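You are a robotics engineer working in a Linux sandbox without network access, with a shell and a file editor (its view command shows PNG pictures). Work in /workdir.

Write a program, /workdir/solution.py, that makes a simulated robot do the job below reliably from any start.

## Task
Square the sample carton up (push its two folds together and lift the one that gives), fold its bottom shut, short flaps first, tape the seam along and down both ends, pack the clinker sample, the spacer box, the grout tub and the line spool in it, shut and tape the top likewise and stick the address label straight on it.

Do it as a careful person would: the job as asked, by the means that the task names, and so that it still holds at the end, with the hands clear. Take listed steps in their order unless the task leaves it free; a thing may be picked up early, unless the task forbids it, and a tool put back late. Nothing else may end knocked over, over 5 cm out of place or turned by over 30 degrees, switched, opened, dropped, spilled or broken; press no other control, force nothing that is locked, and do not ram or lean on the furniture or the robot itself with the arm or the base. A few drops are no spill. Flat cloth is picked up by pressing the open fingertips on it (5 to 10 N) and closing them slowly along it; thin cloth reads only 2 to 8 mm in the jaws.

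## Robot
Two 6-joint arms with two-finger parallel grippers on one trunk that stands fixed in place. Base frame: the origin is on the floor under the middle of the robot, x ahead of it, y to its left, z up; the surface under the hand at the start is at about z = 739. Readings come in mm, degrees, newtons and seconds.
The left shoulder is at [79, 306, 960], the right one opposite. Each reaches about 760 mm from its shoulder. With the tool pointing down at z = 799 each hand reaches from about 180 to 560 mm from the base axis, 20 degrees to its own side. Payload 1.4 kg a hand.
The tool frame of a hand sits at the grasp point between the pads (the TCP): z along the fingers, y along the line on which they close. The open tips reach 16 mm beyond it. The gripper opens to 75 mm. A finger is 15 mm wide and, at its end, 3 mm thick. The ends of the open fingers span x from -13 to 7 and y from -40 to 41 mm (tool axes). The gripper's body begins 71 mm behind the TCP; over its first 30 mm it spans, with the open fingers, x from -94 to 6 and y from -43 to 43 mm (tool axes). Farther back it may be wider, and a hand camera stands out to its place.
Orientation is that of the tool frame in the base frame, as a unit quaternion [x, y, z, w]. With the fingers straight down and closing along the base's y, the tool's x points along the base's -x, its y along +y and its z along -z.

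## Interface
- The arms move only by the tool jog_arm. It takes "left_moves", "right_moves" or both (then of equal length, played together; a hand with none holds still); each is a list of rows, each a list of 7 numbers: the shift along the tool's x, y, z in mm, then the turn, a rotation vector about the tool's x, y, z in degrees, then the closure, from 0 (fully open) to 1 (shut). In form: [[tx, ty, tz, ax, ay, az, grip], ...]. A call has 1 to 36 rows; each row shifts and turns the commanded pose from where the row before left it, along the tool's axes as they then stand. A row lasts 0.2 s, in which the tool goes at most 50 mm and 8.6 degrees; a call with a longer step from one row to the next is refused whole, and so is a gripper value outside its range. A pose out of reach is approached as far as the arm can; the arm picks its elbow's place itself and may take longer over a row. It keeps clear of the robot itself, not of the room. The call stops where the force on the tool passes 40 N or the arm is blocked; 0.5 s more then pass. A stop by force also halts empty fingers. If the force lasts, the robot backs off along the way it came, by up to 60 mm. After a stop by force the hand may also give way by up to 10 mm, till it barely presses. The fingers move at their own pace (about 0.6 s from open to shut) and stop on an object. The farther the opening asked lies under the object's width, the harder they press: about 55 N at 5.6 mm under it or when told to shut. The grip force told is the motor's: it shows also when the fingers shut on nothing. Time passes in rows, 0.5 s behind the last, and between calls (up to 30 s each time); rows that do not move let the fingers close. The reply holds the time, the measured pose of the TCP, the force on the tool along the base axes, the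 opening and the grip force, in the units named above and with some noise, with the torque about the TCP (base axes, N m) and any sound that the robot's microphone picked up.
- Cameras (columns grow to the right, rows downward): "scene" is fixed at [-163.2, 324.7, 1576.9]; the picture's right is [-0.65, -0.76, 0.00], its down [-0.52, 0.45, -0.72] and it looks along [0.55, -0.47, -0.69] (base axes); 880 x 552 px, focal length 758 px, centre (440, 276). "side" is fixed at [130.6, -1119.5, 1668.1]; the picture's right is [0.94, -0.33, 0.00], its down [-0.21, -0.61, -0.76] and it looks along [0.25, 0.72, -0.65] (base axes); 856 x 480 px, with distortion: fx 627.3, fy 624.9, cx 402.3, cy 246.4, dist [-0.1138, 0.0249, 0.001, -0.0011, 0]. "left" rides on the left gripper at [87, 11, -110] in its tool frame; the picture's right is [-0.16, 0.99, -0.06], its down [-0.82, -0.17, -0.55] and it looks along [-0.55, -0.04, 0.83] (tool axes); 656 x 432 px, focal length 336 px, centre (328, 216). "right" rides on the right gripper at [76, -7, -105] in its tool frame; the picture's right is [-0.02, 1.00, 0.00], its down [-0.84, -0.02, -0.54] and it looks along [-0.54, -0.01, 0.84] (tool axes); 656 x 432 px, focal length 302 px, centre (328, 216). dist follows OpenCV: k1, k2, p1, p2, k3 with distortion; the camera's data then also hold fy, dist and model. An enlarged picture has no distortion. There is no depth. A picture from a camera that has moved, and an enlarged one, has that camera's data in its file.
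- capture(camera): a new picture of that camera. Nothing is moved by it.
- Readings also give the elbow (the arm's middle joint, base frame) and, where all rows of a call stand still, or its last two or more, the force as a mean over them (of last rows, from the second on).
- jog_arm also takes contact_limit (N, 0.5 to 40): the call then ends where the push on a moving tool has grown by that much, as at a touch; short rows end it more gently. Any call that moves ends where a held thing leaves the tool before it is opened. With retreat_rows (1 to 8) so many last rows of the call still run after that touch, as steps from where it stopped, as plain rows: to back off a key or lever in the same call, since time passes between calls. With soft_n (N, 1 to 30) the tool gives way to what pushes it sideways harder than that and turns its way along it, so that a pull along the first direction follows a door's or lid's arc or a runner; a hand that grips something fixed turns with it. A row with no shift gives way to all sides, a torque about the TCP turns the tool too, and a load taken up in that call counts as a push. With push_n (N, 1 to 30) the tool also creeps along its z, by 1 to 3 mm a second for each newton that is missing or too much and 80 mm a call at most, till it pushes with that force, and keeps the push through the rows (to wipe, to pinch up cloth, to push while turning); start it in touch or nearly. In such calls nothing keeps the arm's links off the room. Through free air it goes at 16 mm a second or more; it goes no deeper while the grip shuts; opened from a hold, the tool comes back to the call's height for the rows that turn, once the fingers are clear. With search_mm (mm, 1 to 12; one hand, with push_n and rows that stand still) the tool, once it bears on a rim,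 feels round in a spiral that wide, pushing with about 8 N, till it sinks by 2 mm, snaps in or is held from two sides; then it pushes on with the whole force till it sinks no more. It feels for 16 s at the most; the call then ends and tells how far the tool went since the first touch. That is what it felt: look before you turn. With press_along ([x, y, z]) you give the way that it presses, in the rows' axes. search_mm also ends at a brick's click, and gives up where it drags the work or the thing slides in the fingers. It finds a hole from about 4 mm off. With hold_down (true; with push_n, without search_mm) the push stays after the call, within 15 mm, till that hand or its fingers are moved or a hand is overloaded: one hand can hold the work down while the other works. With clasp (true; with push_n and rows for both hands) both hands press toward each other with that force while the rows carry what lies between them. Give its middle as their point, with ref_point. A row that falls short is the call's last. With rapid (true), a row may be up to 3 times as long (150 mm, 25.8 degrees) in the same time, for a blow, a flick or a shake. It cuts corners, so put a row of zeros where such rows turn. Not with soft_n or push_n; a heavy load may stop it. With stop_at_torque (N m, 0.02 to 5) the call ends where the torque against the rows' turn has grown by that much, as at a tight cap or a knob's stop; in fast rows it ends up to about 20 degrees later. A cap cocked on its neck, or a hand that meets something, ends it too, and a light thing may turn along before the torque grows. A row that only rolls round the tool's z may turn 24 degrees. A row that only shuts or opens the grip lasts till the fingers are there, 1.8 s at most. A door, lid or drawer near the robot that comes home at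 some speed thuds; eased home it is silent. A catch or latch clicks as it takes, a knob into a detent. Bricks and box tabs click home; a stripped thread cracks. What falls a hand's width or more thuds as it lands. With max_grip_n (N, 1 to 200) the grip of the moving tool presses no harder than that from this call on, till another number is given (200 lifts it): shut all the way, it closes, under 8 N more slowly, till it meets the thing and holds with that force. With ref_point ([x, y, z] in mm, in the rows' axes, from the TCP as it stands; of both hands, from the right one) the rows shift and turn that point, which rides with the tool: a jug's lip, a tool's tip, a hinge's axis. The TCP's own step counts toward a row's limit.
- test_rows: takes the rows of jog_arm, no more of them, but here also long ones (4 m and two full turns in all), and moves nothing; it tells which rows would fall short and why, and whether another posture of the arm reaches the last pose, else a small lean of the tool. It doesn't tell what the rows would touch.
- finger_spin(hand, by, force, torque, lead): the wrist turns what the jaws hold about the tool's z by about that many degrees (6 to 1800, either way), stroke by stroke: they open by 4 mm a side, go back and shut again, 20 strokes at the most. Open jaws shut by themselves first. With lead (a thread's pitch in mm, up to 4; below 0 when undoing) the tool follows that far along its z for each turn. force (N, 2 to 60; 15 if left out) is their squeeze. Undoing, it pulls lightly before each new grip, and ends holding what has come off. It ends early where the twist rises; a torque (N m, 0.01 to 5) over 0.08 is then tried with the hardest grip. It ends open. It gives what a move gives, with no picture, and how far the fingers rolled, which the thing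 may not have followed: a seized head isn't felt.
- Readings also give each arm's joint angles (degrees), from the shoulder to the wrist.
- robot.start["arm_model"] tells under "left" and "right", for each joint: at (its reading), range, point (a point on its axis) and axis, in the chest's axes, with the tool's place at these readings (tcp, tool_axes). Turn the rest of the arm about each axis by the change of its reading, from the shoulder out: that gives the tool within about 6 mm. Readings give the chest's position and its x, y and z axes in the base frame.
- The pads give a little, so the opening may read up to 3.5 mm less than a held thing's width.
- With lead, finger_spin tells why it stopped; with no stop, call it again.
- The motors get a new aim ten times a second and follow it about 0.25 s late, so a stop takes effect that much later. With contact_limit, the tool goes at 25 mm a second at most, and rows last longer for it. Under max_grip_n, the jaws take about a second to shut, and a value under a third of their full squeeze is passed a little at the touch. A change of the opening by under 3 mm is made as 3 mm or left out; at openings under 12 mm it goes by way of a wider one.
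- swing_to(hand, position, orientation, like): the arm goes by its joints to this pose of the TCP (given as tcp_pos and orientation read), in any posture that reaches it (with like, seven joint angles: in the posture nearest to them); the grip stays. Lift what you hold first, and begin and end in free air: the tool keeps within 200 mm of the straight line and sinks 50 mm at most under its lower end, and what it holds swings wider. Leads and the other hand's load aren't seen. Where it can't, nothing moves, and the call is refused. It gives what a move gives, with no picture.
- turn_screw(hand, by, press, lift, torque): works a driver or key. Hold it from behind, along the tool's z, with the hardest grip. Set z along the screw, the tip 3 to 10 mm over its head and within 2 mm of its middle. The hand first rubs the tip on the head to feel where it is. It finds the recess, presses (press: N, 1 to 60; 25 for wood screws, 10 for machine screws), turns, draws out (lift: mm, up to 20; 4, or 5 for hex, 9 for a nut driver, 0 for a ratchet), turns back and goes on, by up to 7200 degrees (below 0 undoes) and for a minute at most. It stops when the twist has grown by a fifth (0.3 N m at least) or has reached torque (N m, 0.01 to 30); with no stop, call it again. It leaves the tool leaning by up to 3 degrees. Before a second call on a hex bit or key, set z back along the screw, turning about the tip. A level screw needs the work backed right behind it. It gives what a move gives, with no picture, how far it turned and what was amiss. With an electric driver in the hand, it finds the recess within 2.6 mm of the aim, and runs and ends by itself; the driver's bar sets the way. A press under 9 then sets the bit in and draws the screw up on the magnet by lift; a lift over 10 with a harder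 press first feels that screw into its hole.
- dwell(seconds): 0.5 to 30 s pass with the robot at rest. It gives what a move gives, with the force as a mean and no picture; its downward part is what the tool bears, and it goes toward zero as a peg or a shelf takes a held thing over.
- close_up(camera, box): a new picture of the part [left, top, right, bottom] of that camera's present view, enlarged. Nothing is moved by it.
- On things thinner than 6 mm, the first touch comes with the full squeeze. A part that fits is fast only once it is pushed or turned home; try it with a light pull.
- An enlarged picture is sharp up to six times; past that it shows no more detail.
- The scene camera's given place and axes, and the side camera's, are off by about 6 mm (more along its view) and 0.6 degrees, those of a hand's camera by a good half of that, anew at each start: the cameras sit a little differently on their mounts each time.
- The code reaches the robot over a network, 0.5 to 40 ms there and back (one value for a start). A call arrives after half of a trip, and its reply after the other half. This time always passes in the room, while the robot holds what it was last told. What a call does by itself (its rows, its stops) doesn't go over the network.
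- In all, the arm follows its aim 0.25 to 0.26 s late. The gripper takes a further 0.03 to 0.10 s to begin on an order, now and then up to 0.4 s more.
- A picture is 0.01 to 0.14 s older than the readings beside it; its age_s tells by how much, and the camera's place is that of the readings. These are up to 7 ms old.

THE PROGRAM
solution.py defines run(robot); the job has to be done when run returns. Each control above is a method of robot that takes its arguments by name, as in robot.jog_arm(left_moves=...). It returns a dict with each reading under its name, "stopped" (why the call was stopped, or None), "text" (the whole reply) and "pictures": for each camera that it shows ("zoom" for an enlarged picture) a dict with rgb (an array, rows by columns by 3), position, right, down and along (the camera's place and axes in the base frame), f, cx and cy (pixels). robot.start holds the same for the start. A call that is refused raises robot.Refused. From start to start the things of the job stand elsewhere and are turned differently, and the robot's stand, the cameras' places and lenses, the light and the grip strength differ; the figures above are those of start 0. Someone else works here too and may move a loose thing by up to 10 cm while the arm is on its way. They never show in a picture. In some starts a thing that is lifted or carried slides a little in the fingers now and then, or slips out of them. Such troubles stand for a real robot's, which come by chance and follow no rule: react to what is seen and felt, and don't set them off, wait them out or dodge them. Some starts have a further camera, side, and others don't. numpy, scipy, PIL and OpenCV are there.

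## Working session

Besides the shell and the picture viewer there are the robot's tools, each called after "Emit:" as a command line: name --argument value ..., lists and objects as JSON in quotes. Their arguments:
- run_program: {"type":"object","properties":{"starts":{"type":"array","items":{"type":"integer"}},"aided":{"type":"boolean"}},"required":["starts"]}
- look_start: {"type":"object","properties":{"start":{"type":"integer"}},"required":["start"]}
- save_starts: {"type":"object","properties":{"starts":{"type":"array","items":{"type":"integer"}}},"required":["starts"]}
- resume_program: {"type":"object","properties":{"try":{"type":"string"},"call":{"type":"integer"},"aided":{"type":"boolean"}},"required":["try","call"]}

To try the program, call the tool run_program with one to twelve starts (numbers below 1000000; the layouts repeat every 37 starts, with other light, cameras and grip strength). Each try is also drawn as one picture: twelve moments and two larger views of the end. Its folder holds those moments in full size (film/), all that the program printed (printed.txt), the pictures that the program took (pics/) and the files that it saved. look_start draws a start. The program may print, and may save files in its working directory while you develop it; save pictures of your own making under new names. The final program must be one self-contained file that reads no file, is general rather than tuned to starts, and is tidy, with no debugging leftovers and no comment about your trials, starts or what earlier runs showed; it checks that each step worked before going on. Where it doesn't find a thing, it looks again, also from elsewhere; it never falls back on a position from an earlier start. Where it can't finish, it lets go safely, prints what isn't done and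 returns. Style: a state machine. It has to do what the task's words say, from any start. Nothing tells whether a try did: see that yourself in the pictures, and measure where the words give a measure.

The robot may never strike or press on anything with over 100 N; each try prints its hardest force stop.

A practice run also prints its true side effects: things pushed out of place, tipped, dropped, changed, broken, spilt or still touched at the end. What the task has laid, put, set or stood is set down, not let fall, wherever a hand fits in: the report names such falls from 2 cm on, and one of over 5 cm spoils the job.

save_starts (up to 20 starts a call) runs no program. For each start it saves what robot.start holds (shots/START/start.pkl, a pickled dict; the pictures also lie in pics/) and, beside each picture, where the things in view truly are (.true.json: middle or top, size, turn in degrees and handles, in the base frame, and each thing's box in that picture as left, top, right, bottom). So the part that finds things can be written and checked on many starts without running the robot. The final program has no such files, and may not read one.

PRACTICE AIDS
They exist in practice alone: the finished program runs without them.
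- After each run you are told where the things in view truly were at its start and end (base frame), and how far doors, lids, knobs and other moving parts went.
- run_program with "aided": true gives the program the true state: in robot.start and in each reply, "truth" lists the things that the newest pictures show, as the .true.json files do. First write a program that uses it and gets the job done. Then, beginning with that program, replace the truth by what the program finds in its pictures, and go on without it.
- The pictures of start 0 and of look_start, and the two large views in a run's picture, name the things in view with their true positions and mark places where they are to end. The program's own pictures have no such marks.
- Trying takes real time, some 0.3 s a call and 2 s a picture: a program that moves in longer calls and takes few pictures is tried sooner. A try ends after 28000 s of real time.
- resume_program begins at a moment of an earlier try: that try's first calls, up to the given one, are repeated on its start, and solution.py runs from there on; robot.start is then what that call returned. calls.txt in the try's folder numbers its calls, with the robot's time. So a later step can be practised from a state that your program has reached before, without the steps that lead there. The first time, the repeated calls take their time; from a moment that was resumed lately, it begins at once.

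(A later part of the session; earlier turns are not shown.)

```bash
cd /workdir && cat src/a_base.py src/d_rig.py
```

```text
import collections
import functools
import itertools
import math

import cv2
import numpy as np
from scipy import ndimage, sparse, spatial
from scipy.spatial.transform import Rotation

X, Y, Z = np.eye(3)
SIDES = ("left", "right")
BENCH_HEIGHT = 739.0


class Trouble(Exception):
    """A step did not work out."""


def best_of(options, score, enough):
    """The first option that scores well enough, else the best one, with its score."""
    best, top = None, -math.inf
    for option in options:
        value = score(option)
        if value > top:
            best, top = option, value
        if value >= enough:
            break
    return best, top


def choose(options, score, purpose, enough=15.0, least=-3.0):
    best, top = best_of(options, score, enough)
    if top < least:
        raise Trouble(f"there is no room to {purpose}")
    return best


# ---------------------------------------------------------------- geometry

def vec(*values):
    return np.array(values, float)


def norm(v):
    return float(np.linalg.norm(v))


def unit(v):
    v = np.asarray(v, float)
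    return v / np.linalg.norm(v, axis=-1, keepdims=True)


def wrap(angle, period=360.0):
    return (angle + period / 2) % period - period / 2


def sin(angle):
    return math.sin(math.radians(angle))


def cos(angle):
    return math.cos(math.radians(angle))


def atan2(y, x):
    return math.degrees(math.atan2(y, x))


def heading(v):
    return atan2(v[1], v[0])


def rot(turn):
    """Rotation matrix of a rotation vector in degrees."""
    return cv2.Rodrigues(np.radians(np.asarray(turn, float)))[0]


def turn_of(matrix):
    """Rotation vector in degrees of a rotation matrix or pose."""
    return Rotation.from_matrix(matrix[:3, :3]).as_rotvec(degrees=True)


def pose(position=(0, 0, 0), axes=None):
    out = np.eye(4)
    out[:3, 3] = position
    if axes is not None:
        out[:3, :3] = axes[:3, :3]
    return out


def inverse(frame):
    return pose(-frame[:3, :3].T @ frame[:3, 3], frame[:3, :3].T)


def apply(frame, points):
    return np.asarray(points, float) @ frame[:3, :3].T + frame[:3, 3]


def shifted(frame, by):
    """The pose moved along the axes that it is given in."""
    return pose(frame[:3, 3] + by, frame)


def about(point, turn):
    """The motion that turns by a rotation vector about a point."""
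    point, matrix = np.asarray(point, float), rot(turn)
    return pose(point - matrix @ point, matrix)


def axes_zx(z, x):
    """Axes with the given z and with x as near to the given one as can be."""
    z = unit(z)
    y = unit(np.cross(z, x))
    return np.column_stack([np.cross(y, z), y, z])


def blend(a, b, share):
    turn = turn_of(a[:3, :3].T @ b[:3, :3])
    return pose(a[:3, 3] + share * (b[:3, 3] - a[:3, 3]), a[:3, :3] @ rot(share * turn))


def gap(a, b):
    """Distance and angle between two poses."""
    return norm(a[:3, 3] - b[:3, 3]), norm(turn_of(a[:3, :3].T @ b[:3, :3]))


def pointing(yaw, pitch=0.0, roll=0.0):
    """Tool axes: fingers down, then raised by pitch toward the heading yaw, rolled about themselves."""
    return rot(yaw * Z) @ rot(-pitch * Y) @ np.diag([-1.0, 1.0, -1.0]) @ rot(roll * Z)


# ---------------------------------------------------------------- motion

Aim = collections.namedtuple("Aim", "tool give")


def as_aim(target):
    return target if isinstance(target, Aim) else Aim(target, np.zeros(6))


class Hand:
    """One arm. Its targets are true tool poses, or aims that also exert a force."""

    FRICTION = vec(0.15, 0.3, 0.22, 0.2, 0.27, 0.25)

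    def __init__(self, rig, side, start):
        self.rig, self.side, self.way = rig, side, 1 if side == "left" else -1
        self.model, self.chain = (Chain(start["arm_model"][side], vec(*start["chest position"])) for _ in range(2))
        self.chain.base = pose(-BENCH_HEIGHT * Z)
        self.take(start)
        self.camera = inverse(self.read) @ camera_pose(start["pictures"][side])
        self.mount = np.eye(4)
        self.jaws = self.width
        self.load, self.weight, self.load_centre = np.zeros((0, 4)), 0.0, np.zeros(3)
        self.start_from_here()

    def take(self, reply):
        self.read = pose(reply[self.side + "_tcp_pos"], Rotation.from_quat(reply[self.side + "_orientation"]).as_matrix())
        self.joints = np.array(reply[self.side + "_joint angles"])[Chain.USED]
        self.force = np.array(reply.get(self.side + "_mean force", reply[self.side + "_wrist_force"]))
        self.width = reply[self.side + "_gripper_width"]

    def start_from_here(self):
        self.command, self.aim, self.lead, self.adrift = self.read, Aim(self.tool, -self.sag(self.tool)), np.zeros(6), True

    def carry(self, balls=(), weight=0.0, centre=(0, 0, 0)):
        """Tell what the hand holds: its balls, its weight and where that acts, in the tool frame."""
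        tool, give = self.aim.tool, self.aim.give + self.sag(self.aim.tool)
        self.load, self.weight, self.load_centre = np.reshape(balls, (-1, 4)), weight, centre
        self.aim = Aim(tool, give - self.sag(tool))

    def sag(self, tool):
        return self.pushing(tool, apply(tool, self.load_centre), self.weight * Z).give if self.weight else np.zeros(6)

    @property
    def other(self):
        return self.rig.right if self is self.rig.left else self.rig.left

    @property
    def tool(self):
        """Where the tool truly is."""
        return self.chain.forward(self.joints + self.chain.droop(self.joints))

    def bearing(self, point):
        """The heading from the arm's foot to a point."""
        return heading(point - apply(self.chain.base, self.chain.foot))

    def shape(self, width=None):
        lens = self.camera[:3, 3] - 7 * self.camera[:3, 2]
        width = max(self.width, self.jaws) if width is None else width
        return np.vstack([[(*lens, 17)], string_of_balls(lens, vec(5, 0, -115), 6, 4)[1:], hand_balls(round(width)), self.load])

    def body(self):
        return self.chain.balls(self.joints, self.shape())

    def pushing(self, tool, point, force):
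        return Aim(tool, self.chain.give(self.chain.solve(tool)[0], point, force))

    def readings_for(self, tool):
        joints, spare = self.chain.solve(tool)
        if spare < -8:
            raise Trouble(f"the {self.side} hand cannot reach {tool[:3, 3].round()}")
        return joints - self.chain.droop(joints)

    def command_for(self, joints, aim):
        low, high = self.model.range.T
        joints = joints + aim.give + self.sag(aim.tool)
        return self.model.forward(np.clip(joints, np.maximum(low + 1, vec(-180, -180, 22, -180, 0, -180)), high - 1))

    def rows_to(self, aim, count):
        """Rows (command, aim, lead) to an aim; each joint is led on by as much as its friction holds it back."""
        start, out = self.aim, []
        before = self.readings_for(start.tool)
        for share in np.linspace(0, 1, count + 1)[1:]:
            self.aim = Aim(blend(start.tool, aim.tool, share), start.give + share * (aim.give - start.give))
            joints = self.readings_for(self.aim.tool)
            self.lead = np.clip(self.lead + joints - before,
                                np.minimum(self.lead, -self.FRICTION), np.maximum(self.lead, self.FRICTION))
            out.append((self.command_for(joints + self.lead, self.aim), self.aim, self.lead))
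            before = joints
        return out

    def move(self, *targets, **how):
        return self.rig.move({self: targets}, **how)

    def settle(self):
        """In free air, take out the error that friction has left."""
        for gain in (1.0, 0.8):
            if gap(self.tool, self.aim.tool)[0] < 1.8:
                break
            self.lead = self.lead + gain * np.clip(self.readings_for(self.aim.tool) - self.joints, -1, 1)
            self.move(self.aim, hold=1)

    def grip(self, width, force=200.0, hold=1):
        self.jaws = width
        return self.move(self.aim, hold=hold, max_grip_n=force)

    def clearance(self, joints, blocks=None, width=None):
        """Room around the arm in one posture or a stack of them."""
        balls = self.chain.balls(joints, self.shape(width))
        return np.minimum(block_clearance(balls, self.rig.obstacles() if blocks is None else blocks),
                          block_clearance(balls[..., :-3, :], trunk(self.chain.base)) - 15)

    def margin(self, targets, blocks=None, width=None):
        """How well the arm can take all these poses: its least room in mm, a degree to a joint's end counting as 3."""
        postures, least = [], math.inf
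        for target in targets:
            joints, spare = self.chain.solve(as_aim(target).tool)
            if spare < 0:
                return spare - 100
            postures.append(joints)
            least = min(least, 3 * spare)
        return min(least, self.clearance(np.array(postures), blocks, width).min())

    def choose(self, paths, purpose, width=None, but=(), **limits):
        """The first of several lists of targets that the arm can take well, not minding some things."""
        blocks = self.rig.obstacles("backdrop", *but)
        return choose(paths, lambda path: self.margin(path, blocks, width), purpose, **limits)

    def body_at(self, target, width=None):
        return self.chain.balls(self.chain.solve(as_aim(target).tool)[0], self.shape(width))

    def free_room(self, joints):
        return np.minimum(self.clearance(joints), ball_clearance(self.chain.balls(joints, self.shape()), self.other.body()))

    def travel(self, target, jaws=None, step=35.0):
        """Go to a pose round all known obstacles."""
        tool = as_aim(target).tool
        if jaws is not None:
            self.jaws = jaws
        for margin in (30, 12):
            way = route(self.chain, self.chain.solve(self.aim.tool)[0], self.chain.solve(tool)[0], self.free_room, margin)
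            if way is not None:
                break
        else:
            raise Trouble(f"the {self.side} hand finds no free way to {tool[:3, 3].round()}")
        self.lead = np.clip(self.lead, -self.FRICTION, self.FRICTION)
        self.move(*self.chain.forward(way[:-1]), tool, step=step)
        if self.adrift:
            self.adrift = False
            self.rig.call("swing_to", hand=self.side, position=self.command[:3, 3].tolist(),
                          orientation=Rotation.from_matrix(self.command[:3, :3]).as_quat().tolist(),
                          like=np.insert(self.joints, 2, 0).tolist())


class Rig:
    """Both arms, the cameras and the things (name: blocks) that the arms have to keep off."""

    def __init__(self, robot):
        self.robot = robot
        self.left, self.right = self.hands = [Hand(self, side, robot.start) for side in SIDES]
        self.fixed = {name: View(name, picture, shifted(camera_pose(picture), -BENCH_HEIGHT * Z), [])
                      for name, picture in robot.start["pictures"].items() if name not in SIDES}
        self.things = {}
        self.heard = ""

    def obstacles(self, *but):
        return [block for name, blocks in self.things.items() if name not in but for block in blocks]

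    def call(self, control, **arguments):
        try:
            reply = getattr(self.robot, control)(**arguments)
        except self.robot.Refused as refusal:
            raise Trouble(f"{control} was refused: {refusal}") from None
        for hand in self.hands:
            if hand.side + "_tcp_pos" in reply:
                hand.take(reply)
        self.heard += str(reply.get("heard", ""))
        return reply

    def move(self, paths, step=35.0, turn=7.0, hold=0, **options):
        """Lead one hand or both (hand: targets) through their targets in step, straight from each to the next."""
        before = {hand: (hand.aim, hand.lead) for hand in paths}
        rows = {hand: [] for hand in paths}
        try:
            for targets in zip(*paths.values()):
                aims = dict(zip(paths, map(as_aim, targets)))
                gaps = [gap(*(hand.command_for(hand.readings_for(a.tool), a) for a in (hand.aim, aim)))
                        for hand, aim in aims.items()]
                count = max(1, *(math.ceil(max(way / step, angle / turn)) for way, angle in gaps))
                for hand, aim in aims.items():
                    rows[hand] += hand.rows_to(aim, count)
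        finally:
            for hand in paths:
                hand.aim, hand.lead = before[hand]
        rows = {hand: part + part[-1:] * hold for hand, part in rows.items()}
        for first in range(0, len(rows[hand]), 36):
            self.jog({hand: part[first:first + 36] for hand, part in rows.items()}, options)

    def jog(self, rows, options):
        moves = {}
        for hand, part in rows.items():
            commands = [hand.command] + [row[0] for row in part]
            steps = [inverse(a) @ b for a, b in zip(commands, commands[1:])]
            closure = min(1.0, max(0.0, 1 - hand.jaws / 75))
            moves[hand.side + "_moves"] = [np.round([*s[:3, 3], *turn_of(s), closure], 7).tolist() for s in steps]
        verdict = self.call("test_rows", **moves)["text"]
        if "fall short" in verdict:
            raise Trouble(verdict)
        stop = self.call("jog_arm", **moves, **options)["stopped"]
        for hand, part in rows.items():
            hand.command, hand.aim, hand.lead = part[-1]
            if stop:
                hand.start_from_here()
        if stop:
            raise Trouble(stop)

    def view_of(self, camera, picture):
        if camera in SIDES:
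            hand = self.hands[SIDES.index(camera)]
            correction = hand.tool @ hand.mount @ inverse(hand.model.forward(hand.joints))
        else:
            correction = self.fixed[camera].frame @ inverse(self.fixed[camera].told)
        return View(camera, picture, correction @ camera_pose(picture), [hand.body() for hand in self.hands])

    def see(self, camera):
        return self.view_of(camera, self.call("capture", camera=camera)["pictures"][camera])

    def close_ups(self, centre, radius):
        """Enlarged pictures of a ball of space from the fixed cameras."""
        views = []
        for camera, whole in self.fixed.items():
            middle, reach, size = whole.project(centre), radius / whole.scale(centre), whole.rgb.shape[1::-1]
            box = np.clip([middle - reach, middle + reach], 0, size).astype(int)
            if (box[1] - box[0]).min() > max(16, 0.6 * reach):
                reply = self.call("close_up", camera=camera, box=box.ravel().tolist())
                views.append(self.view_of(camera, reply["pictures"]["zoom"]))
        return views
```

```bash
cd /workdir && cat src/g_things.py src/h_poses.py src/i_scene.py
```

```text
# ---------------------------------------------------------------- the things

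def placed(x, y, yaw, z=0.0):
    return pose((x, y, z), rot(yaw * Z))


def cuboid(colour, x, y, yaw, length, width, height):
    return [Block(placed(x, y, yaw, height / 2), (length, width, height), colour)]


def drum(colour, core, share, x, y, yaw, diameter, height):
    """A cylinder whose top shows a smaller circle."""
    return [Block(placed(x, y, yaw, height / 2), (diameter, height), colour),
            Block(placed(x, y, yaw, height - 1), (share * diameter, 2), core)]


HANDLE, ROLLER = vec(-128, -28, 0), vec(106, -59, 0)


def tape_gun(x, y, yaw):
    """The gun on its side, by the middle of its roll; x points from the handle toward the head."""
    frame = placed(x, y, yaw, 29)
    return [Block(frame, (108, 48), "orange"), Block(frame, (75, 50), "red"),
            Block(frame @ pose(HANDLE), (120, 19, 30), "red"), Block(frame @ pose(ROLLER), (24, 52), "dark")]


def feeder(x, y, yaw):
    """The label feeder, by the middle of its label; x points from the label's free end into the feeder."""
    return [Block(placed(x, y, yaw, 75), (115, 77, 1), "white"),
            Block(placed(x, y, yaw, 37) @ pose(30 * X), (109, 118, 74), "dark")]


def bench_edge(x, y, yaw):
    return [Block(placed(x, y, yaw), (1, 900, 1))]


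class Carton:
    """The carton's shape. Its frame sits in the middle of the tube: z to the end in work, y to the left wall.

    Flaps are listed left, right, front, back; 0 degrees is in line with the wall and 90 is shut.
    """

    def __init__(self, x, y, yaw, lying, sealed, corner=90.0, flaps=(0, 0, 0, 0)):
        self.place, self.lying, self.sealed, self.corner, self.flaps = vec(x, y, yaw), lying, sealed, corner, vec(*flaps)
        self.across = vec(sin(corner), -cos(corner), 0)
        if lying:
            self.frame = placed(x, y, yaw, 4) @ pose(axes=rot(-90 * Y)) @ pose(80 * self.across)
        else:
            self.frame = placed(x, y, yaw, 54.5 if sealed else 130.5)

    def wall(self, k):
        """The frame in the middle of a wall: x outward, z as the carton's."""
        side = vec(-self.across[1], self.across[0], 0)
        middle, outward = ((110 * Y, side), (-110 * Y, -side), (-80 * self.across, -X), (80 * self.across, X))[k]
        return self.frame @ pose(middle + 2 * outward, axes_zx(Z, outward))

    def blocks(self):
        """Walls and flaps, without the shut flaps that it stands on."""
        out = []
        for k, angle in enumerate(self.flaps):
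            wall, (length, hinge) = self.wall(k), (160, 46.5) if k < 2 else (220, 50.5)
            out.append(Block(wall, (4, length, 2 * hinge)))
            for way, turn in ((1, angle), (-1, 90 * self.sealed))[:1 if self.sealed and not self.lying else 2]:
                flap = wall @ pose((-2, 0, way * hinge), rot(-way * turn * Y)) @ pose((2, 0, way * 40))
                out.append(Block(flap, (4, length - 6, 80)))
        return out


def flat_carton(x, y, yaw):
    return Carton(x, y, yaw, True, False, 2).blocks()


Kind = collections.namedtuple("Kind", "shape sizes yaws")
HALF_TURN = range(0, 180, 10)
KINDS = {
    "sample carton": Kind(flat_carton, (), range(-60, 61, 2)),
    "label feeder": Kind(feeder, (), range(-48, 49, 6)),
    "tape gun": Kind(tape_gun, (), range(-120, 121, 3)),
    "spare roll": Kind(functools.partial(drum, "orange", None, 0.74), (103, 49), [0]),
    "crayon pack": Kind(functools.partial(cuboid, "yellow"), (151, 60, 22), HALF_TURN),
    "grout tub": Kind(functools.partial(drum, "blue", "blue", 0.82), (54, 38), [0]),
    "line spool": Kind(functools.partial(drum, None, "orange", 0.8), (52, 37), [0]),
    "spacer box": Kind(functools.partial(cuboid, "green"), (80, 48, 35), HALF_TURN),
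    "clinker sample": Kind(functools.partial(cuboid, "brick"), (115, 52, 25), HALF_TURN),
}


# ---------------------------------------------------------------- hand poses

TIP = vec(-3, 0, 16)
TOP, END = 54.5, 114.0


def touching(hand, point, axes, force=(0, 0, 0), spot=TIP):
    """The aim that puts a spot of the hand on a point and exerts a force there."""
    tool = pose(point - axes[:3, :3] @ spot, axes)
    return hand.pushing(tool, point, np.asarray(force, float)) if any(force) else as_aim(tool)


def on(hand, frame, point, axes, down=0.0, spot=TIP):
    """The same with the point and the axes given in a frame, pressing downward."""
    return touching(hand, apply(frame, point), frame[:3, :3] @ axes, -down * Z, spot)


def whole(legs):
    return [aim for leg in legs.values() for aim in leg]


def short_flap(hand, box, way, pitch, angle, tilt, reach=52, width=0, down=0):
    """Fingers on a short flap (way: 1 left, -1 right); when open, the outer finger alone is on it."""
    point = apply(pose((0, 112 * way, 46.5), rot(angle * way * X)), (-3, 2 * way * (width > 0), reach))
    return on(hand, box, point, rot(tilt * way * X) @ pointing(0, pitch), down, TIP + way * width / 2 * Y)


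def long_flap(hand, box, way, pitch, angle, out=0, down=0):
    """Fingers on the left corner of a long flap (way: 1 back, -1 front), or drawn out from there."""
    axes = pointing(-90, pitch)
    return on(hand, box @ pose((82 * way, 0, 50.5), rot(-angle * way * Y)), vec(0, 76, 53) - out * axes[:, 2], axes, down)


def iron(hand, box, lean, y, height, down=0):
    """The fingers' slanted backs flat across both short flaps."""
    axes = rot(-max(lean, lean - 11 + 0.16 * height - 0.17 * y) * Y) @ pointing(90, 33, 180)
    return on(hand, box, (-8, y, 50.5 + height), axes, down, vec(-53, 0, -22))


def right_fork(hand, box, lean, x, height, down=0):
    axes = rot(-(lean + 0.3 * max(0, height - 20)) * Y) @ pointing(90, -5, 180)
    return on(hand, box, (x, -72, TOP + height), axes, down)


def left_fork(hand, box, pitch, y, height, down=0):
    return on(hand, box, (0, y, TOP + height), pointing(-90, pitch), down, vec(7, 0, 16))


def working_grip(tilt):
    """The tool's pose in the gun's frame for taping, with the camera over the roll."""
    return pose((-86, HANDLE[1], -1), pointing(0, tilt, 180))


def gun_balls():
    """The gun as balls in its own frame."""
    return np.vstack([[(27 * cos(a), 27 * sin(a), 0, 29) for a in range(0, 360, 45)],
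                      string_of_balls(HANDLE - 48 * X, HANDLE + 48 * X, 14, 5),
                      string_of_balls(ROLLER - 16 * Z, ROLLER + 16 * Z, 12, 3), [(72, -36, 0, 22)]])


def rolling(hand, box, grip, y, z, lean, push=(0, 0)):
    """The gun with its roller at (0, y, z) of the carton, its handle leaning toward +y, pushing along y and z."""
    gun = box @ pose((0, y, z), rot(-lean * X) @ axes_zx(-X, -Z)) @ pose(-ROLLER)
    return hand.pushing(gun @ grip, apply(gun, ROLLER), box[:3, 1:3] @ push)


def clasp(hand, box, x, z, lean, out=0, force=0):
    """Open jaws astride an edge of the carton, the outer finger's inner face on the end wall."""
    way = 1 if hand.side == "left" else -1
    axes = rot(-lean * Y) @ pointing(-90 * way, 27, -90 * way)
    spot = TIP + 37.5 * way * np.sign(axes[1, 1]) * Y
    return touching(hand, apply(box, (x, way * (END + out), z)), box[:3, :3] @ axes, force * (0.12 * Z - way * box[:3, 1]), spot)


def on_flap(carton_frame, across, way, y, aside, roll, droop=0, out=0):
    """The tool's pose on a long flap (way: 1 back, -1 front) that is in line with its wall."""
    return carton_frame @ pose(way * (80 * across + 2 * X) + vec(0, y, 110 + out), rot(droop * Y) @ pointing(-90, aside, roll))


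def raising(lying, upright, y, aside, roll, droop, lean):
    """The way of a hand that takes a lying carton by its upper flap, rolls it upright and leaves it.

    The fingers start drooping against the flap and end leaning outward; the flap bends to suit.
    """
    first, last = (on_flap(carton.frame, carton.across, 1, y, aside, roll, -lean) for carton in (lying, upright))
    path = [on_flap(lying.frame, lying.across, 1, y, aside, roll, droop, 50 - droop / 2)]
    for angle in range(0, 91, 10):
        frame = blend(lying.frame, upright.frame, angle / 90)
        tool = on_flap(frame, lying.across, 1, y, aside, roll, max(0, droop - angle) + min(0, 90 - angle - lean))
        height = first[2, 3] * cos(angle) + last[2, 3] * sin(angle) + 4 * (0 < angle < 90)
        path.append(pose((*blend(first, last, angle / 90)[:2, 3], height), tool))
    return path + [on_flap(upright.frame, upright.across, 1, y, aside, roll, -lean - 8, 52)]


# ---------------------------------------------------------------- the scene

CARTON, GUN, FEEDER = "sample carton", "tape gun", "label feeder"
LINE_OF_SIGHT = unit((-0.3, 0, 0.95))


class Scene:
    """Where the things are, as last seen, and the ways to look at them."""

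    def __init__(self, rig):
        self.rig, self.places, self.carton, self.edge = rig, {}, None, None

    def note(self, name, place):
        self.places[name] = vec(*place)
        self.rig.things[name] = KINDS[name].shape(*place)
        if name == CARTON:
            self.carton = Carton(*place, True, False, 2)

    def note_carton(self, carton):
        self.carton, self.rig.things[CARTON] = carton, carton.blocks()

    def survey(self):
        """Look over the bench from many sides, calibrate on these views and find the bench in them."""
        rig, views, postures = self.rig, [], []
        rig.things = {"unseen": [Block(pose((600, 0, -39)), (900, 2000, 340)), Block(pose((820, 0, 111)), (400, 2000, 500))]}
        rig.right.travel(rig.right.chain.forward(vec(*SURVEY["right"][-1])), 0)
        for hand in rig.hands:
            for joints in SURVEY[hand.side]:
                hand.travel(hand.chain.forward(vec(*joints)), 0)
                hand.move(hand.aim)
                views.append(rig.see(hand.side))
                postures.append([rig.left.joints, rig.right.joints])
        for y in (130, -200, -530):
            views += rig.close_ups(vec(480, y, 0), 270)
        calibrate(rig, views, postures + postures[-1:] * (len(views) - len(postures)))
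        self.edge = placed(*scan(bench_edge, (), np.arange(-14, 14, 0.5), views,
                                 lambda grid: (abs(grid[..., 1] + 200) < 3) & (grid[..., 0] < 430))[0])
        self.note_bench()
        return views

    def note_bench(self):
        """The bench counts as a little lower than it is; a slanted wall stands for all that is at its back."""
        backdrop = self.edge @ pose((400, 0, 0), rot(35 * Y)) @ pose((100, 0, 150))
        self.rig.things = {"bench": [Block(self.edge @ pose((400, 0, -60)), (800, 2000, 100))],
                           "backdrop": [Block(backdrop, (200, 2000, 400))]}

    def clear_of(self, points, *but):
        """How far each point is from the nearest known thing on the bench."""
        blocks = self.rig.obstacles("bench", "backdrop", *but)
        return np.min([np.full(points.shape[:-1], 999.0), *(block.distance(points) for block in blocks)], axis=0)

    def find(self, name, views, radius=math.inf):
        """Look for a thing in these views within a radius of its last place; tell whether it was found."""
        kind, last = KINDS[name], self.places.get(name)
        sizes = kind.sizes if last is None else last[3:]
        spread = [4, 4, 0.7 * np.ptp(kind.yaws[:2]), *(0.06 * (last is None) * size for size in sizes)]
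        others = self.rig.obstacles("bench", "backdrop", name)

        def allowed(grid):
            coarse = self.clear_of(grid[::4, ::4] + 15 * Z, name) > 5
            near = True if last is None else np.linalg.norm(grid[..., :2] - last[:2], axis=-1) < radius
            return cv2.resize(np.uint8(coarse), grid.shape[1::-1]) * near * (apply(inverse(self.edge), grid)[..., 0] > 0)

        best, top = None, 0.0
        for guess in scan(kind.shape, sizes, kind.yaws, views, allowed):
            middle = vec(*guess[:2], 20)
            nearest = sorted((view for view in views if view.shows(middle[None])[0]), key=lambda view: view.scale(middle))
            place, quality = fit(kind.shape, [*guess, *sizes], spread, nearest[:6], others)
            if quality > top:
                best, top = place, quality
        self.quality = top
        if top > 0.35:
            self.note(name, best)
        return top > 0.35

    def viewpoint(self, hand, point, distance, turn=0):
        """A free pose from which the hand's camera looks at a point."""
        bearing = hand.bearing(point) + turn
        poses = (pose(point, pointing(bearing + aside, pitch)) @ pose(-hand.camera[:3, 3] - far * distance * LINE_OF_SIGHT)
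                 for far in (1, 1.3, 0.85) for aside in (0, -25, 25, -50, 50) for pitch in (15, 30, 0, 45))
        return choose(poses, lambda tool: min(hand.margin([tool]), ball_clearance(hand.body_at(tool), hand.other.body())),
                      "look at the work", enough=30, least=10)

    def look(self, hand, point, distance=330, turn=0):
        hand.travel(self.viewpoint(hand, point, distance, turn))
        hand.move(hand.aim)
        return self.rig.see(hand.side)

    def locate(self, name, hand):
        """Find a thing again, first from where the hand is and then from elsewhere; tell how far it has moved."""
        last = self.places[name]
        middle = vec(*last[:2], 20)
        views = [self.rig.see(hand.side), *self.rig.close_ups(middle, 250)]
        for turn, radius in ((0, 130), (35, 160), (-35, 250), (None, math.inf)):
            if self.find(name, views, radius):
                return norm(self.places[name][:2] - last[:2])
            if turn is not None:
                views.append(self.look(hand, middle, 380, turn))
        raise Trouble(f"the {name} is not to be seen")

    def track(self, shift=5.0, turn=2.0, corner=0.0, flaps=0.0):
        """Correct the carton's state by new pictures from where the hands are; the numbers tell how unsure it is."""
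        rig, old = self.rig, self.carton
        views = [*(rig.see(side) for side in SIDES), *rig.close_ups(old.frame[:3, 3], 260)]
        others = rig.obstacles("bench", "backdrop", CARTON)
        guess, spread = vec(*old.place, old.corner, *old.flaps), vec(shift, shift, turn, corner, *np.broadcast_to(flaps, 4))

        def carton_at(x, y, yaw, angle, *angles):
            return Carton(x, y, yaw, old.lying, old.sealed, angle, angles)

        state, self.quality = fit(lambda *state: carton_at(*state).blocks(), guess, spread, views, others)
        self.note_carton(carton_at(*state))
        self.views = views
        return self.carton
```

```bash
cd /workdir && cat src/j_porter.py src/j_squaring.py
```

```text
# ---------------------------------------------------------------- carrying things

Handling = collections.namedtuple("Handling", "width squeeze weight centre balls grips turns")
Transfer = collections.namedtuple("Transfer", "hand grip take put goal margin")
LOADS = {"grout tub": (12, 0.8), "line spool": (15, 0.5), "spacer box": (10, 0.5), "clinker sample": (30, 2.5)}
REST = {"left": pose((260, 400, 210), pointing(20)), "right": pose((210, -490, 210), pointing(-50))}


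def outline(blocks, spacing=14):
    """Small balls along the edges of blocks."""
    points = np.vstack([apply(block.frame, edge_marks(block, spacing)[0] * block.half) for block in blocks])
    return np.column_stack([points, np.ones(len(points))])


def handling(name, place):
    """How a thing is held; its centre, its balls and the grips (tool poses) are given from under its middle."""
    if name == GUN:
        level = pose(29 * Z)
        grips = [working_grip(0), *(pose((x, HANDLE[1], -1), pointing(0, tilt)) for x, tilt in ((-92, 30), (-86, 45), (-106, 15)))]
        return Handling(21, 200, 4.5, vec(-14, -10, 29), carried(level, gun_balls()), [level @ grip for grip in grips], (0,))
    width, height = place[-2:]
    round_thing = len(place) == 5
    tilts = (0, 15, -15, 25, -25, 35, -35, 45, 55) if round_thing else (0, 10, -10, 20, -20, 30, 45)
    grips = [pose((0, 0, max(height - 9, 22) + abs(tilt) / 9), pointing(0, tilt)) for tilt in tilts]
    return Handling(width, *LOADS[name], height / 2 * Z, outline(KINDS[name].shape(0, 0, 0, *place[3:])[:1]), grips,
                    range(0, 360, 15 if round_thing else 180))


class Porter:
    """Takes loose things up and sets them down."""

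    def __init__(self, rig, scene):
        self.rig, self.scene = rig, scene

    def stance(self, hand, name, grip, places, floor=0.0, lift=70.0, loose=10.0, enough=14.0):
        """The best tool pose for holding a thing by a grip at one of several places, that place, and its margin."""
        how, blocks = handling(name, self.scene.places[name]), self.rig.obstacles("backdrop", name)

        def tools():
            for lean, place, turn in itertools.product((0, 8, -8, 16, -16, 24, -24), places, how.turns):
                yield placed(*place[:2], place[2] + turn, floor) @ about(grip[:3, 3], lean * X) @ grip, place, lean

        def score(option):
            tool, _, lean = option
            margin = hand.margin([shifted(tool, up * Z) for up in (0, lift / 4, lift)], blocks, how.width + loose)
            return min(margin, enough + 4) - abs(lean) / 4

        (tool, place, _), margin = best_of(tools(), score, enough)
        return tool, place, margin

    def plan(self, name, hands, goals, floor=0.0, lift=70.0, enough=14.0):
        """The best way for one of the hands to bring a thing to one of the goals (x, y, yaw)."""
        place = self.scene.places[name]

        def transfers():
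            for hand, grip in itertools.product(hands, handling(name, place).grips):
                take, _, first = self.stance(hand, name, grip, [place], loose=18, enough=enough)
                put, goal, second = self.stance(hand, name, grip, goals, floor, lift, enough=enough) if first > -3 else (None, None, first)
                yield Transfer(hand, grip, take, put, goal, min(first, second))

        return best_of(transfers(), lambda transfer: transfer.margin, enough)[0]

    def approach(self, name, planner):
        """Bring a hand over a thing, look again, and plan anew for as long as the thing turns out to lie elsewhere."""
        for _ in range(4):
            transfer, before = planner(), self.scene.places[name]
            if transfer.margin < -3:
                raise Trouble(f"no hand can get at the {name}")
            hand = transfer.hand
            hand.travel(shifted(transfer.take, 70 * Z), 75)
            hand.settle()
            if self.scene.locate(name, hand) < 6 and gap(hand.tool, transfer.take)[0] < 80:
                now = self.scene.places[name]
                turn = wrap(now[2] - before[2], 180) if len(KINDS[name].yaws) > 1 else 0
                return transfer._replace(take=placed(*now[:2], turn) @ inverse(placed(*before[:2], 0)) @ transfer.take)
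        raise Trouble(f"the {name} does not stay in its place")

    def take(self, name, hand, grip, tool):
        how = handling(name, self.scene.places[name])
        hand.jaws = min(75, how.width + 18)
        hand.move(shifted(tool, 45 * Z), step=8)
        hand.settle()
        hand.move(tool, step=10)
        hand.settle()
        hand.grip(0, how.squeeze, hold=3)
        if abs(hand.width - how.width) > 7:
            hand.grip(min(75, how.width + 18))
            hand.move(shifted(tool, 70 * Z), step=15)
            raise Trouble(f"the {hand.side} hand did not get the {name}")
        del self.rig.things[name]
        hand.carry(carried(inverse(grip), how.balls), how.weight, apply(inverse(grip), how.centre))
        hand.move(shifted(tool, 70 * Z), step=12)

    def put(self, name, hand, tool, goal, floor=0.0, lift=70.0):
        place = self.scene.places[name]
        load = carried(tool, hand.load)
        tool = shifted(tool, (floor - 1 - (load[:, 2] - load[:, 3]).min()) * Z)
        hand.travel(shifted(tool, lift * Z), step=25)
        hand.settle()
        hand.move(shifted(tool, 12 * Z), step=15)
        hand.settle()
        hand.move(tool, step=5, hold=1)
        hand.carry()
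        hand.move(tool, step=5)
        hand.grip(hand.width + 11, hold=2)
        self.scene.note(name, (*goal, *place[3:]))
        hand.move(shifted(tool, lift * Z), step=15)

    def bring(self, name, hands, goals, floor=0.0, lift=70.0, enough=14.0):
        def planner():
            transfer = self.plan(name, hands, goals, floor, lift, enough)
            transfer.hand.other.travel(REST[transfer.hand.other.side])
            return transfer

        hand, grip, take, put, goal, _ = self.approach(name, planner)
        self.take(name, hand, grip, take)
        self.put(name, hand, put, goal, floor, lift)
        return hand

    def free_places(self, name, places, keep_out):
        """Those of the places (x, y, yaw) where a thing lies on the bench, clear of other things and of some balls."""
        sizes, others = self.scene.places[name][3:], self.rig.obstacles("bench", "backdrop", name)
        balls, on_bench = handling(name, self.scene.places[name]).balls, inverse(self.scene.edge)
        known = carried(on_bench, outline(self.rig.obstacles("bench", "backdrop")))[:, 1]
        for room, place in itertools.product((20, 9), places):
            there = carried(placed(*place), balls)
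            inward, along = carried(on_bench, there).T[:2]
            if 10 < inward.min() and inward.max() < 350 and known.min() < along.min() and along.max() < known.max() + 10:
                if block_clearance(there, others) > room and block_clearance(keep_out, KINDS[name].shape(*place, *sizes)) > 10:
                    yield place


# ---------------------------------------------------------------- squaring the carton up

OPENING = ((0, 2), (6, 2.8), (12, 3.7), (17, 4.5), (21, 6), (18, 9), (14, 14), (11, 22), (10, 32), (9, 44))  # newtons, degrees
RISING = ((8, 57), (8, 70), (8, 85))


def foremost(way, axes):
    """From the middle of the shut fingers' end to its corner or edge that faces the other hand."""
    return np.clip(100 * way * axes[0], (-10, -3, 0), (10, 3, 0))


@functools.lru_cache(maxsize=None)
def pokes(way):
    """Tool axes in which nothing but that corner or edge meets a fold, the plainest first."""
    flanks = np.array([(x, y, -12) for x in (-23, 10) for y in (-5, 5)])
    options = [pointing(way * swing, way * lean, roll) @ rot(tilt * Y)
               for swing in (0, 25) for tilt in (0, -12, 12, -24, 24, -36, -48)
               for lean in ((35, 48, 22, 62) if way > 0 else (16,)) for roll in (-90, 90)]
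    return [axes for axes in options if (way * (flanks - foremost(way, axes)) @ axes[0]).max() < -0.4]


def fingertip(hand, frame, point, axes, force=(0, 0, 0)):
    """That corner or edge on a point, or as low over it as the bench allows; all is given in a frame."""
    spot = foremost(hand.way, axes)
    lowest = axes[2] @ spot + np.abs(axes[2]) @ (10, 3, 0) - 0.7
    return touching(hand, apply(frame, np.maximum(point, (-math.inf, -math.inf, lowest))), frame[:3, :3] @ axes,
                    frame[:3, :3] @ force, TIP + spot)


def fold_stop(hand, folds, axes):
    """The left hand's legs in squaring: its tips stand against the left fold, at x = -110 of a frame."""
    def at(force=0, corner=2, x=0, up=0):
        push, on_bench = force * cos(0.88 * corner), not up and axes[2] @ foremost(1, axes) > 1
        return fingertip(hand, folds, (x - 110, 0, up + 3), axes, (push, 0, -(3 + push / 5) * on_bench))

    return {"reach": [at(up=80), at(up=12), fingertip(hand, folds, (-110, 0, 0), axes, -3 * Z)],
            "aim": [at()],
            "open": [at(*stage) for stage in OPENING],
            "rise": [at(*stage) for stage in RISING],
            "leave": [at(x=-8, up=8), at(x=-20, up=80)]}


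def fold_push(hand, folds, axes):
    """The right hand's legs in squaring: its tips press into the crease of the right fold and lead it up and over."""
    def at(force=0, corner=2, x=0, up=0):
        slope = min(0.88 * corner, 84)
        point = (x + 110 + 160 * cos(corner), 0, up + 3 + 160 * sin(corner))
        return fingertip(hand, folds, point, axes, -force * vec(cos(slope), 0, sin(slope)))

    return {"reach": [at(x=14, up=70), at(x=14, up=8), fingertip(hand, folds, (284, 0, 0), axes, -3 * Z)],
            "aim": [at(x=14)],
            "open": [at(*stage, -2) for stage in OPENING],
            "rise": [at(*stage) for stage in RISING],
            "over": [at(8, 98), at(6, 110), at(5, 122), at(4, 136)],
            "leave": [at(2, 122), at(1, 108), at(0, 94), at(0, 90, 0, 40)]}


def dragging(hand, start, goal, spot, pitch):
    """A hand's legs in drawing the flat carton over the bench with the fingertips pressed on a spot of it."""
    def at(share, up=0, force=(0, 0, 0)):
        point = apply(blend(placed(*start), placed(*goal), share), (*spot, 10 + up))
        return touching(hand, point, pointing(hand.bearing(point), pitch), force, TIP + 10 * X)

    way = (at(1).tool - at(0).tool)[:3, 3]
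    pull = 3.5 * way / max(norm(way), 25) - 7 * Z
    return {"reach": [at(0, 60), at(0), at(0, 0, -7 * Z)], "draw": [at(share, 0, pull) for share in (0, 0.5, 1)],
            "leave": [at(1, 0, -4 * Z), at(1), at(1, 60)]}


class Squaring:
    """A plan for opening the flat carton at a place: each hand's axes, the room that they have and the space that all takes."""

    def __init__(self, rig, place, loose):
        self.rig, self.loose = rig, loose
        self.place, self.folds = place, placed(*place[:2], place[2] - 90) @ pose(-5 * X)
        self.ways, self.axes = {rig.left: fold_stop, rig.right: fold_push}, {}
        fixed = rig.obstacles("backdrop", CARTON, GUN, *LOADS)
        self.space = np.vstack([outline(self.carton(corner).blocks(), 30) for corner in (2, 135)])
        self.margin = block_clearance(self.space, rig.obstacles("bench", "backdrop", CARTON, GUN, *LOADS))
        for hand in rig.hands:
            if self.margin > 0:
                options = sorted(pokes(hand.way), key=lambda axes: -min(10, self.room_at_fold(hand, axes, fixed + loose)))
                self.axes[hand], margin = best_of(options, functools.partial(self.room, hand, fixed), 7)
                self.margin = min(self.margin, margin)
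                self.space = np.vstack([self.space, *(hand.body_at(aim, 0) for aim in whole(self.legs(hand)))])

    def allows_drawing(self, start):
        """Whether the carton can be drawn here and may end a little off; the space grows to cover that."""
        nearby = [Squaring(self.rig, self.place + vec(*miss), self.loose) for miss in ((8, 8, -2), (8, -8, 2))]
        way = [outline(flat_carton(*place), 30) for place in np.linspace(start, self.place, 5)[1:]]
        self.space = np.vstack([self.space, *way, *(plan.space for plan in nearby)])
        return min(block_clearance(np.vstack(way), self.rig.things[FEEDER]), *(plan.margin for plan in nearby)) > 2

    def carton(self, corner):
        return Carton(*self.folds[:2, 3], self.place[2], True, False, corner)

    def legs(self, hand, offset=(0, 0, 0)):
        return self.ways[hand](hand, self.folds @ pose(offset), self.axes[hand])

    def room_at_fold(self, hand, axes, blocks):
        return hand.margin([fingertip(hand, self.folds, (87 - 203 * hand.way, 0, 6), axes)], blocks, 0)

    def room(self, hand, blocks, axes):
        margin = self.room_at_fold(hand, axes, blocks)
        if margin < 0:
            return margin
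        legs = self.ways[hand](hand, self.folds, axes)
        body = hand.body_at(legs["rise"][-1], 0)
        return min(hand.margin(whole(legs), blocks, 0), block_clearance(body[body[:, 3] > 8], self.carton(85).blocks()) + 5)
```

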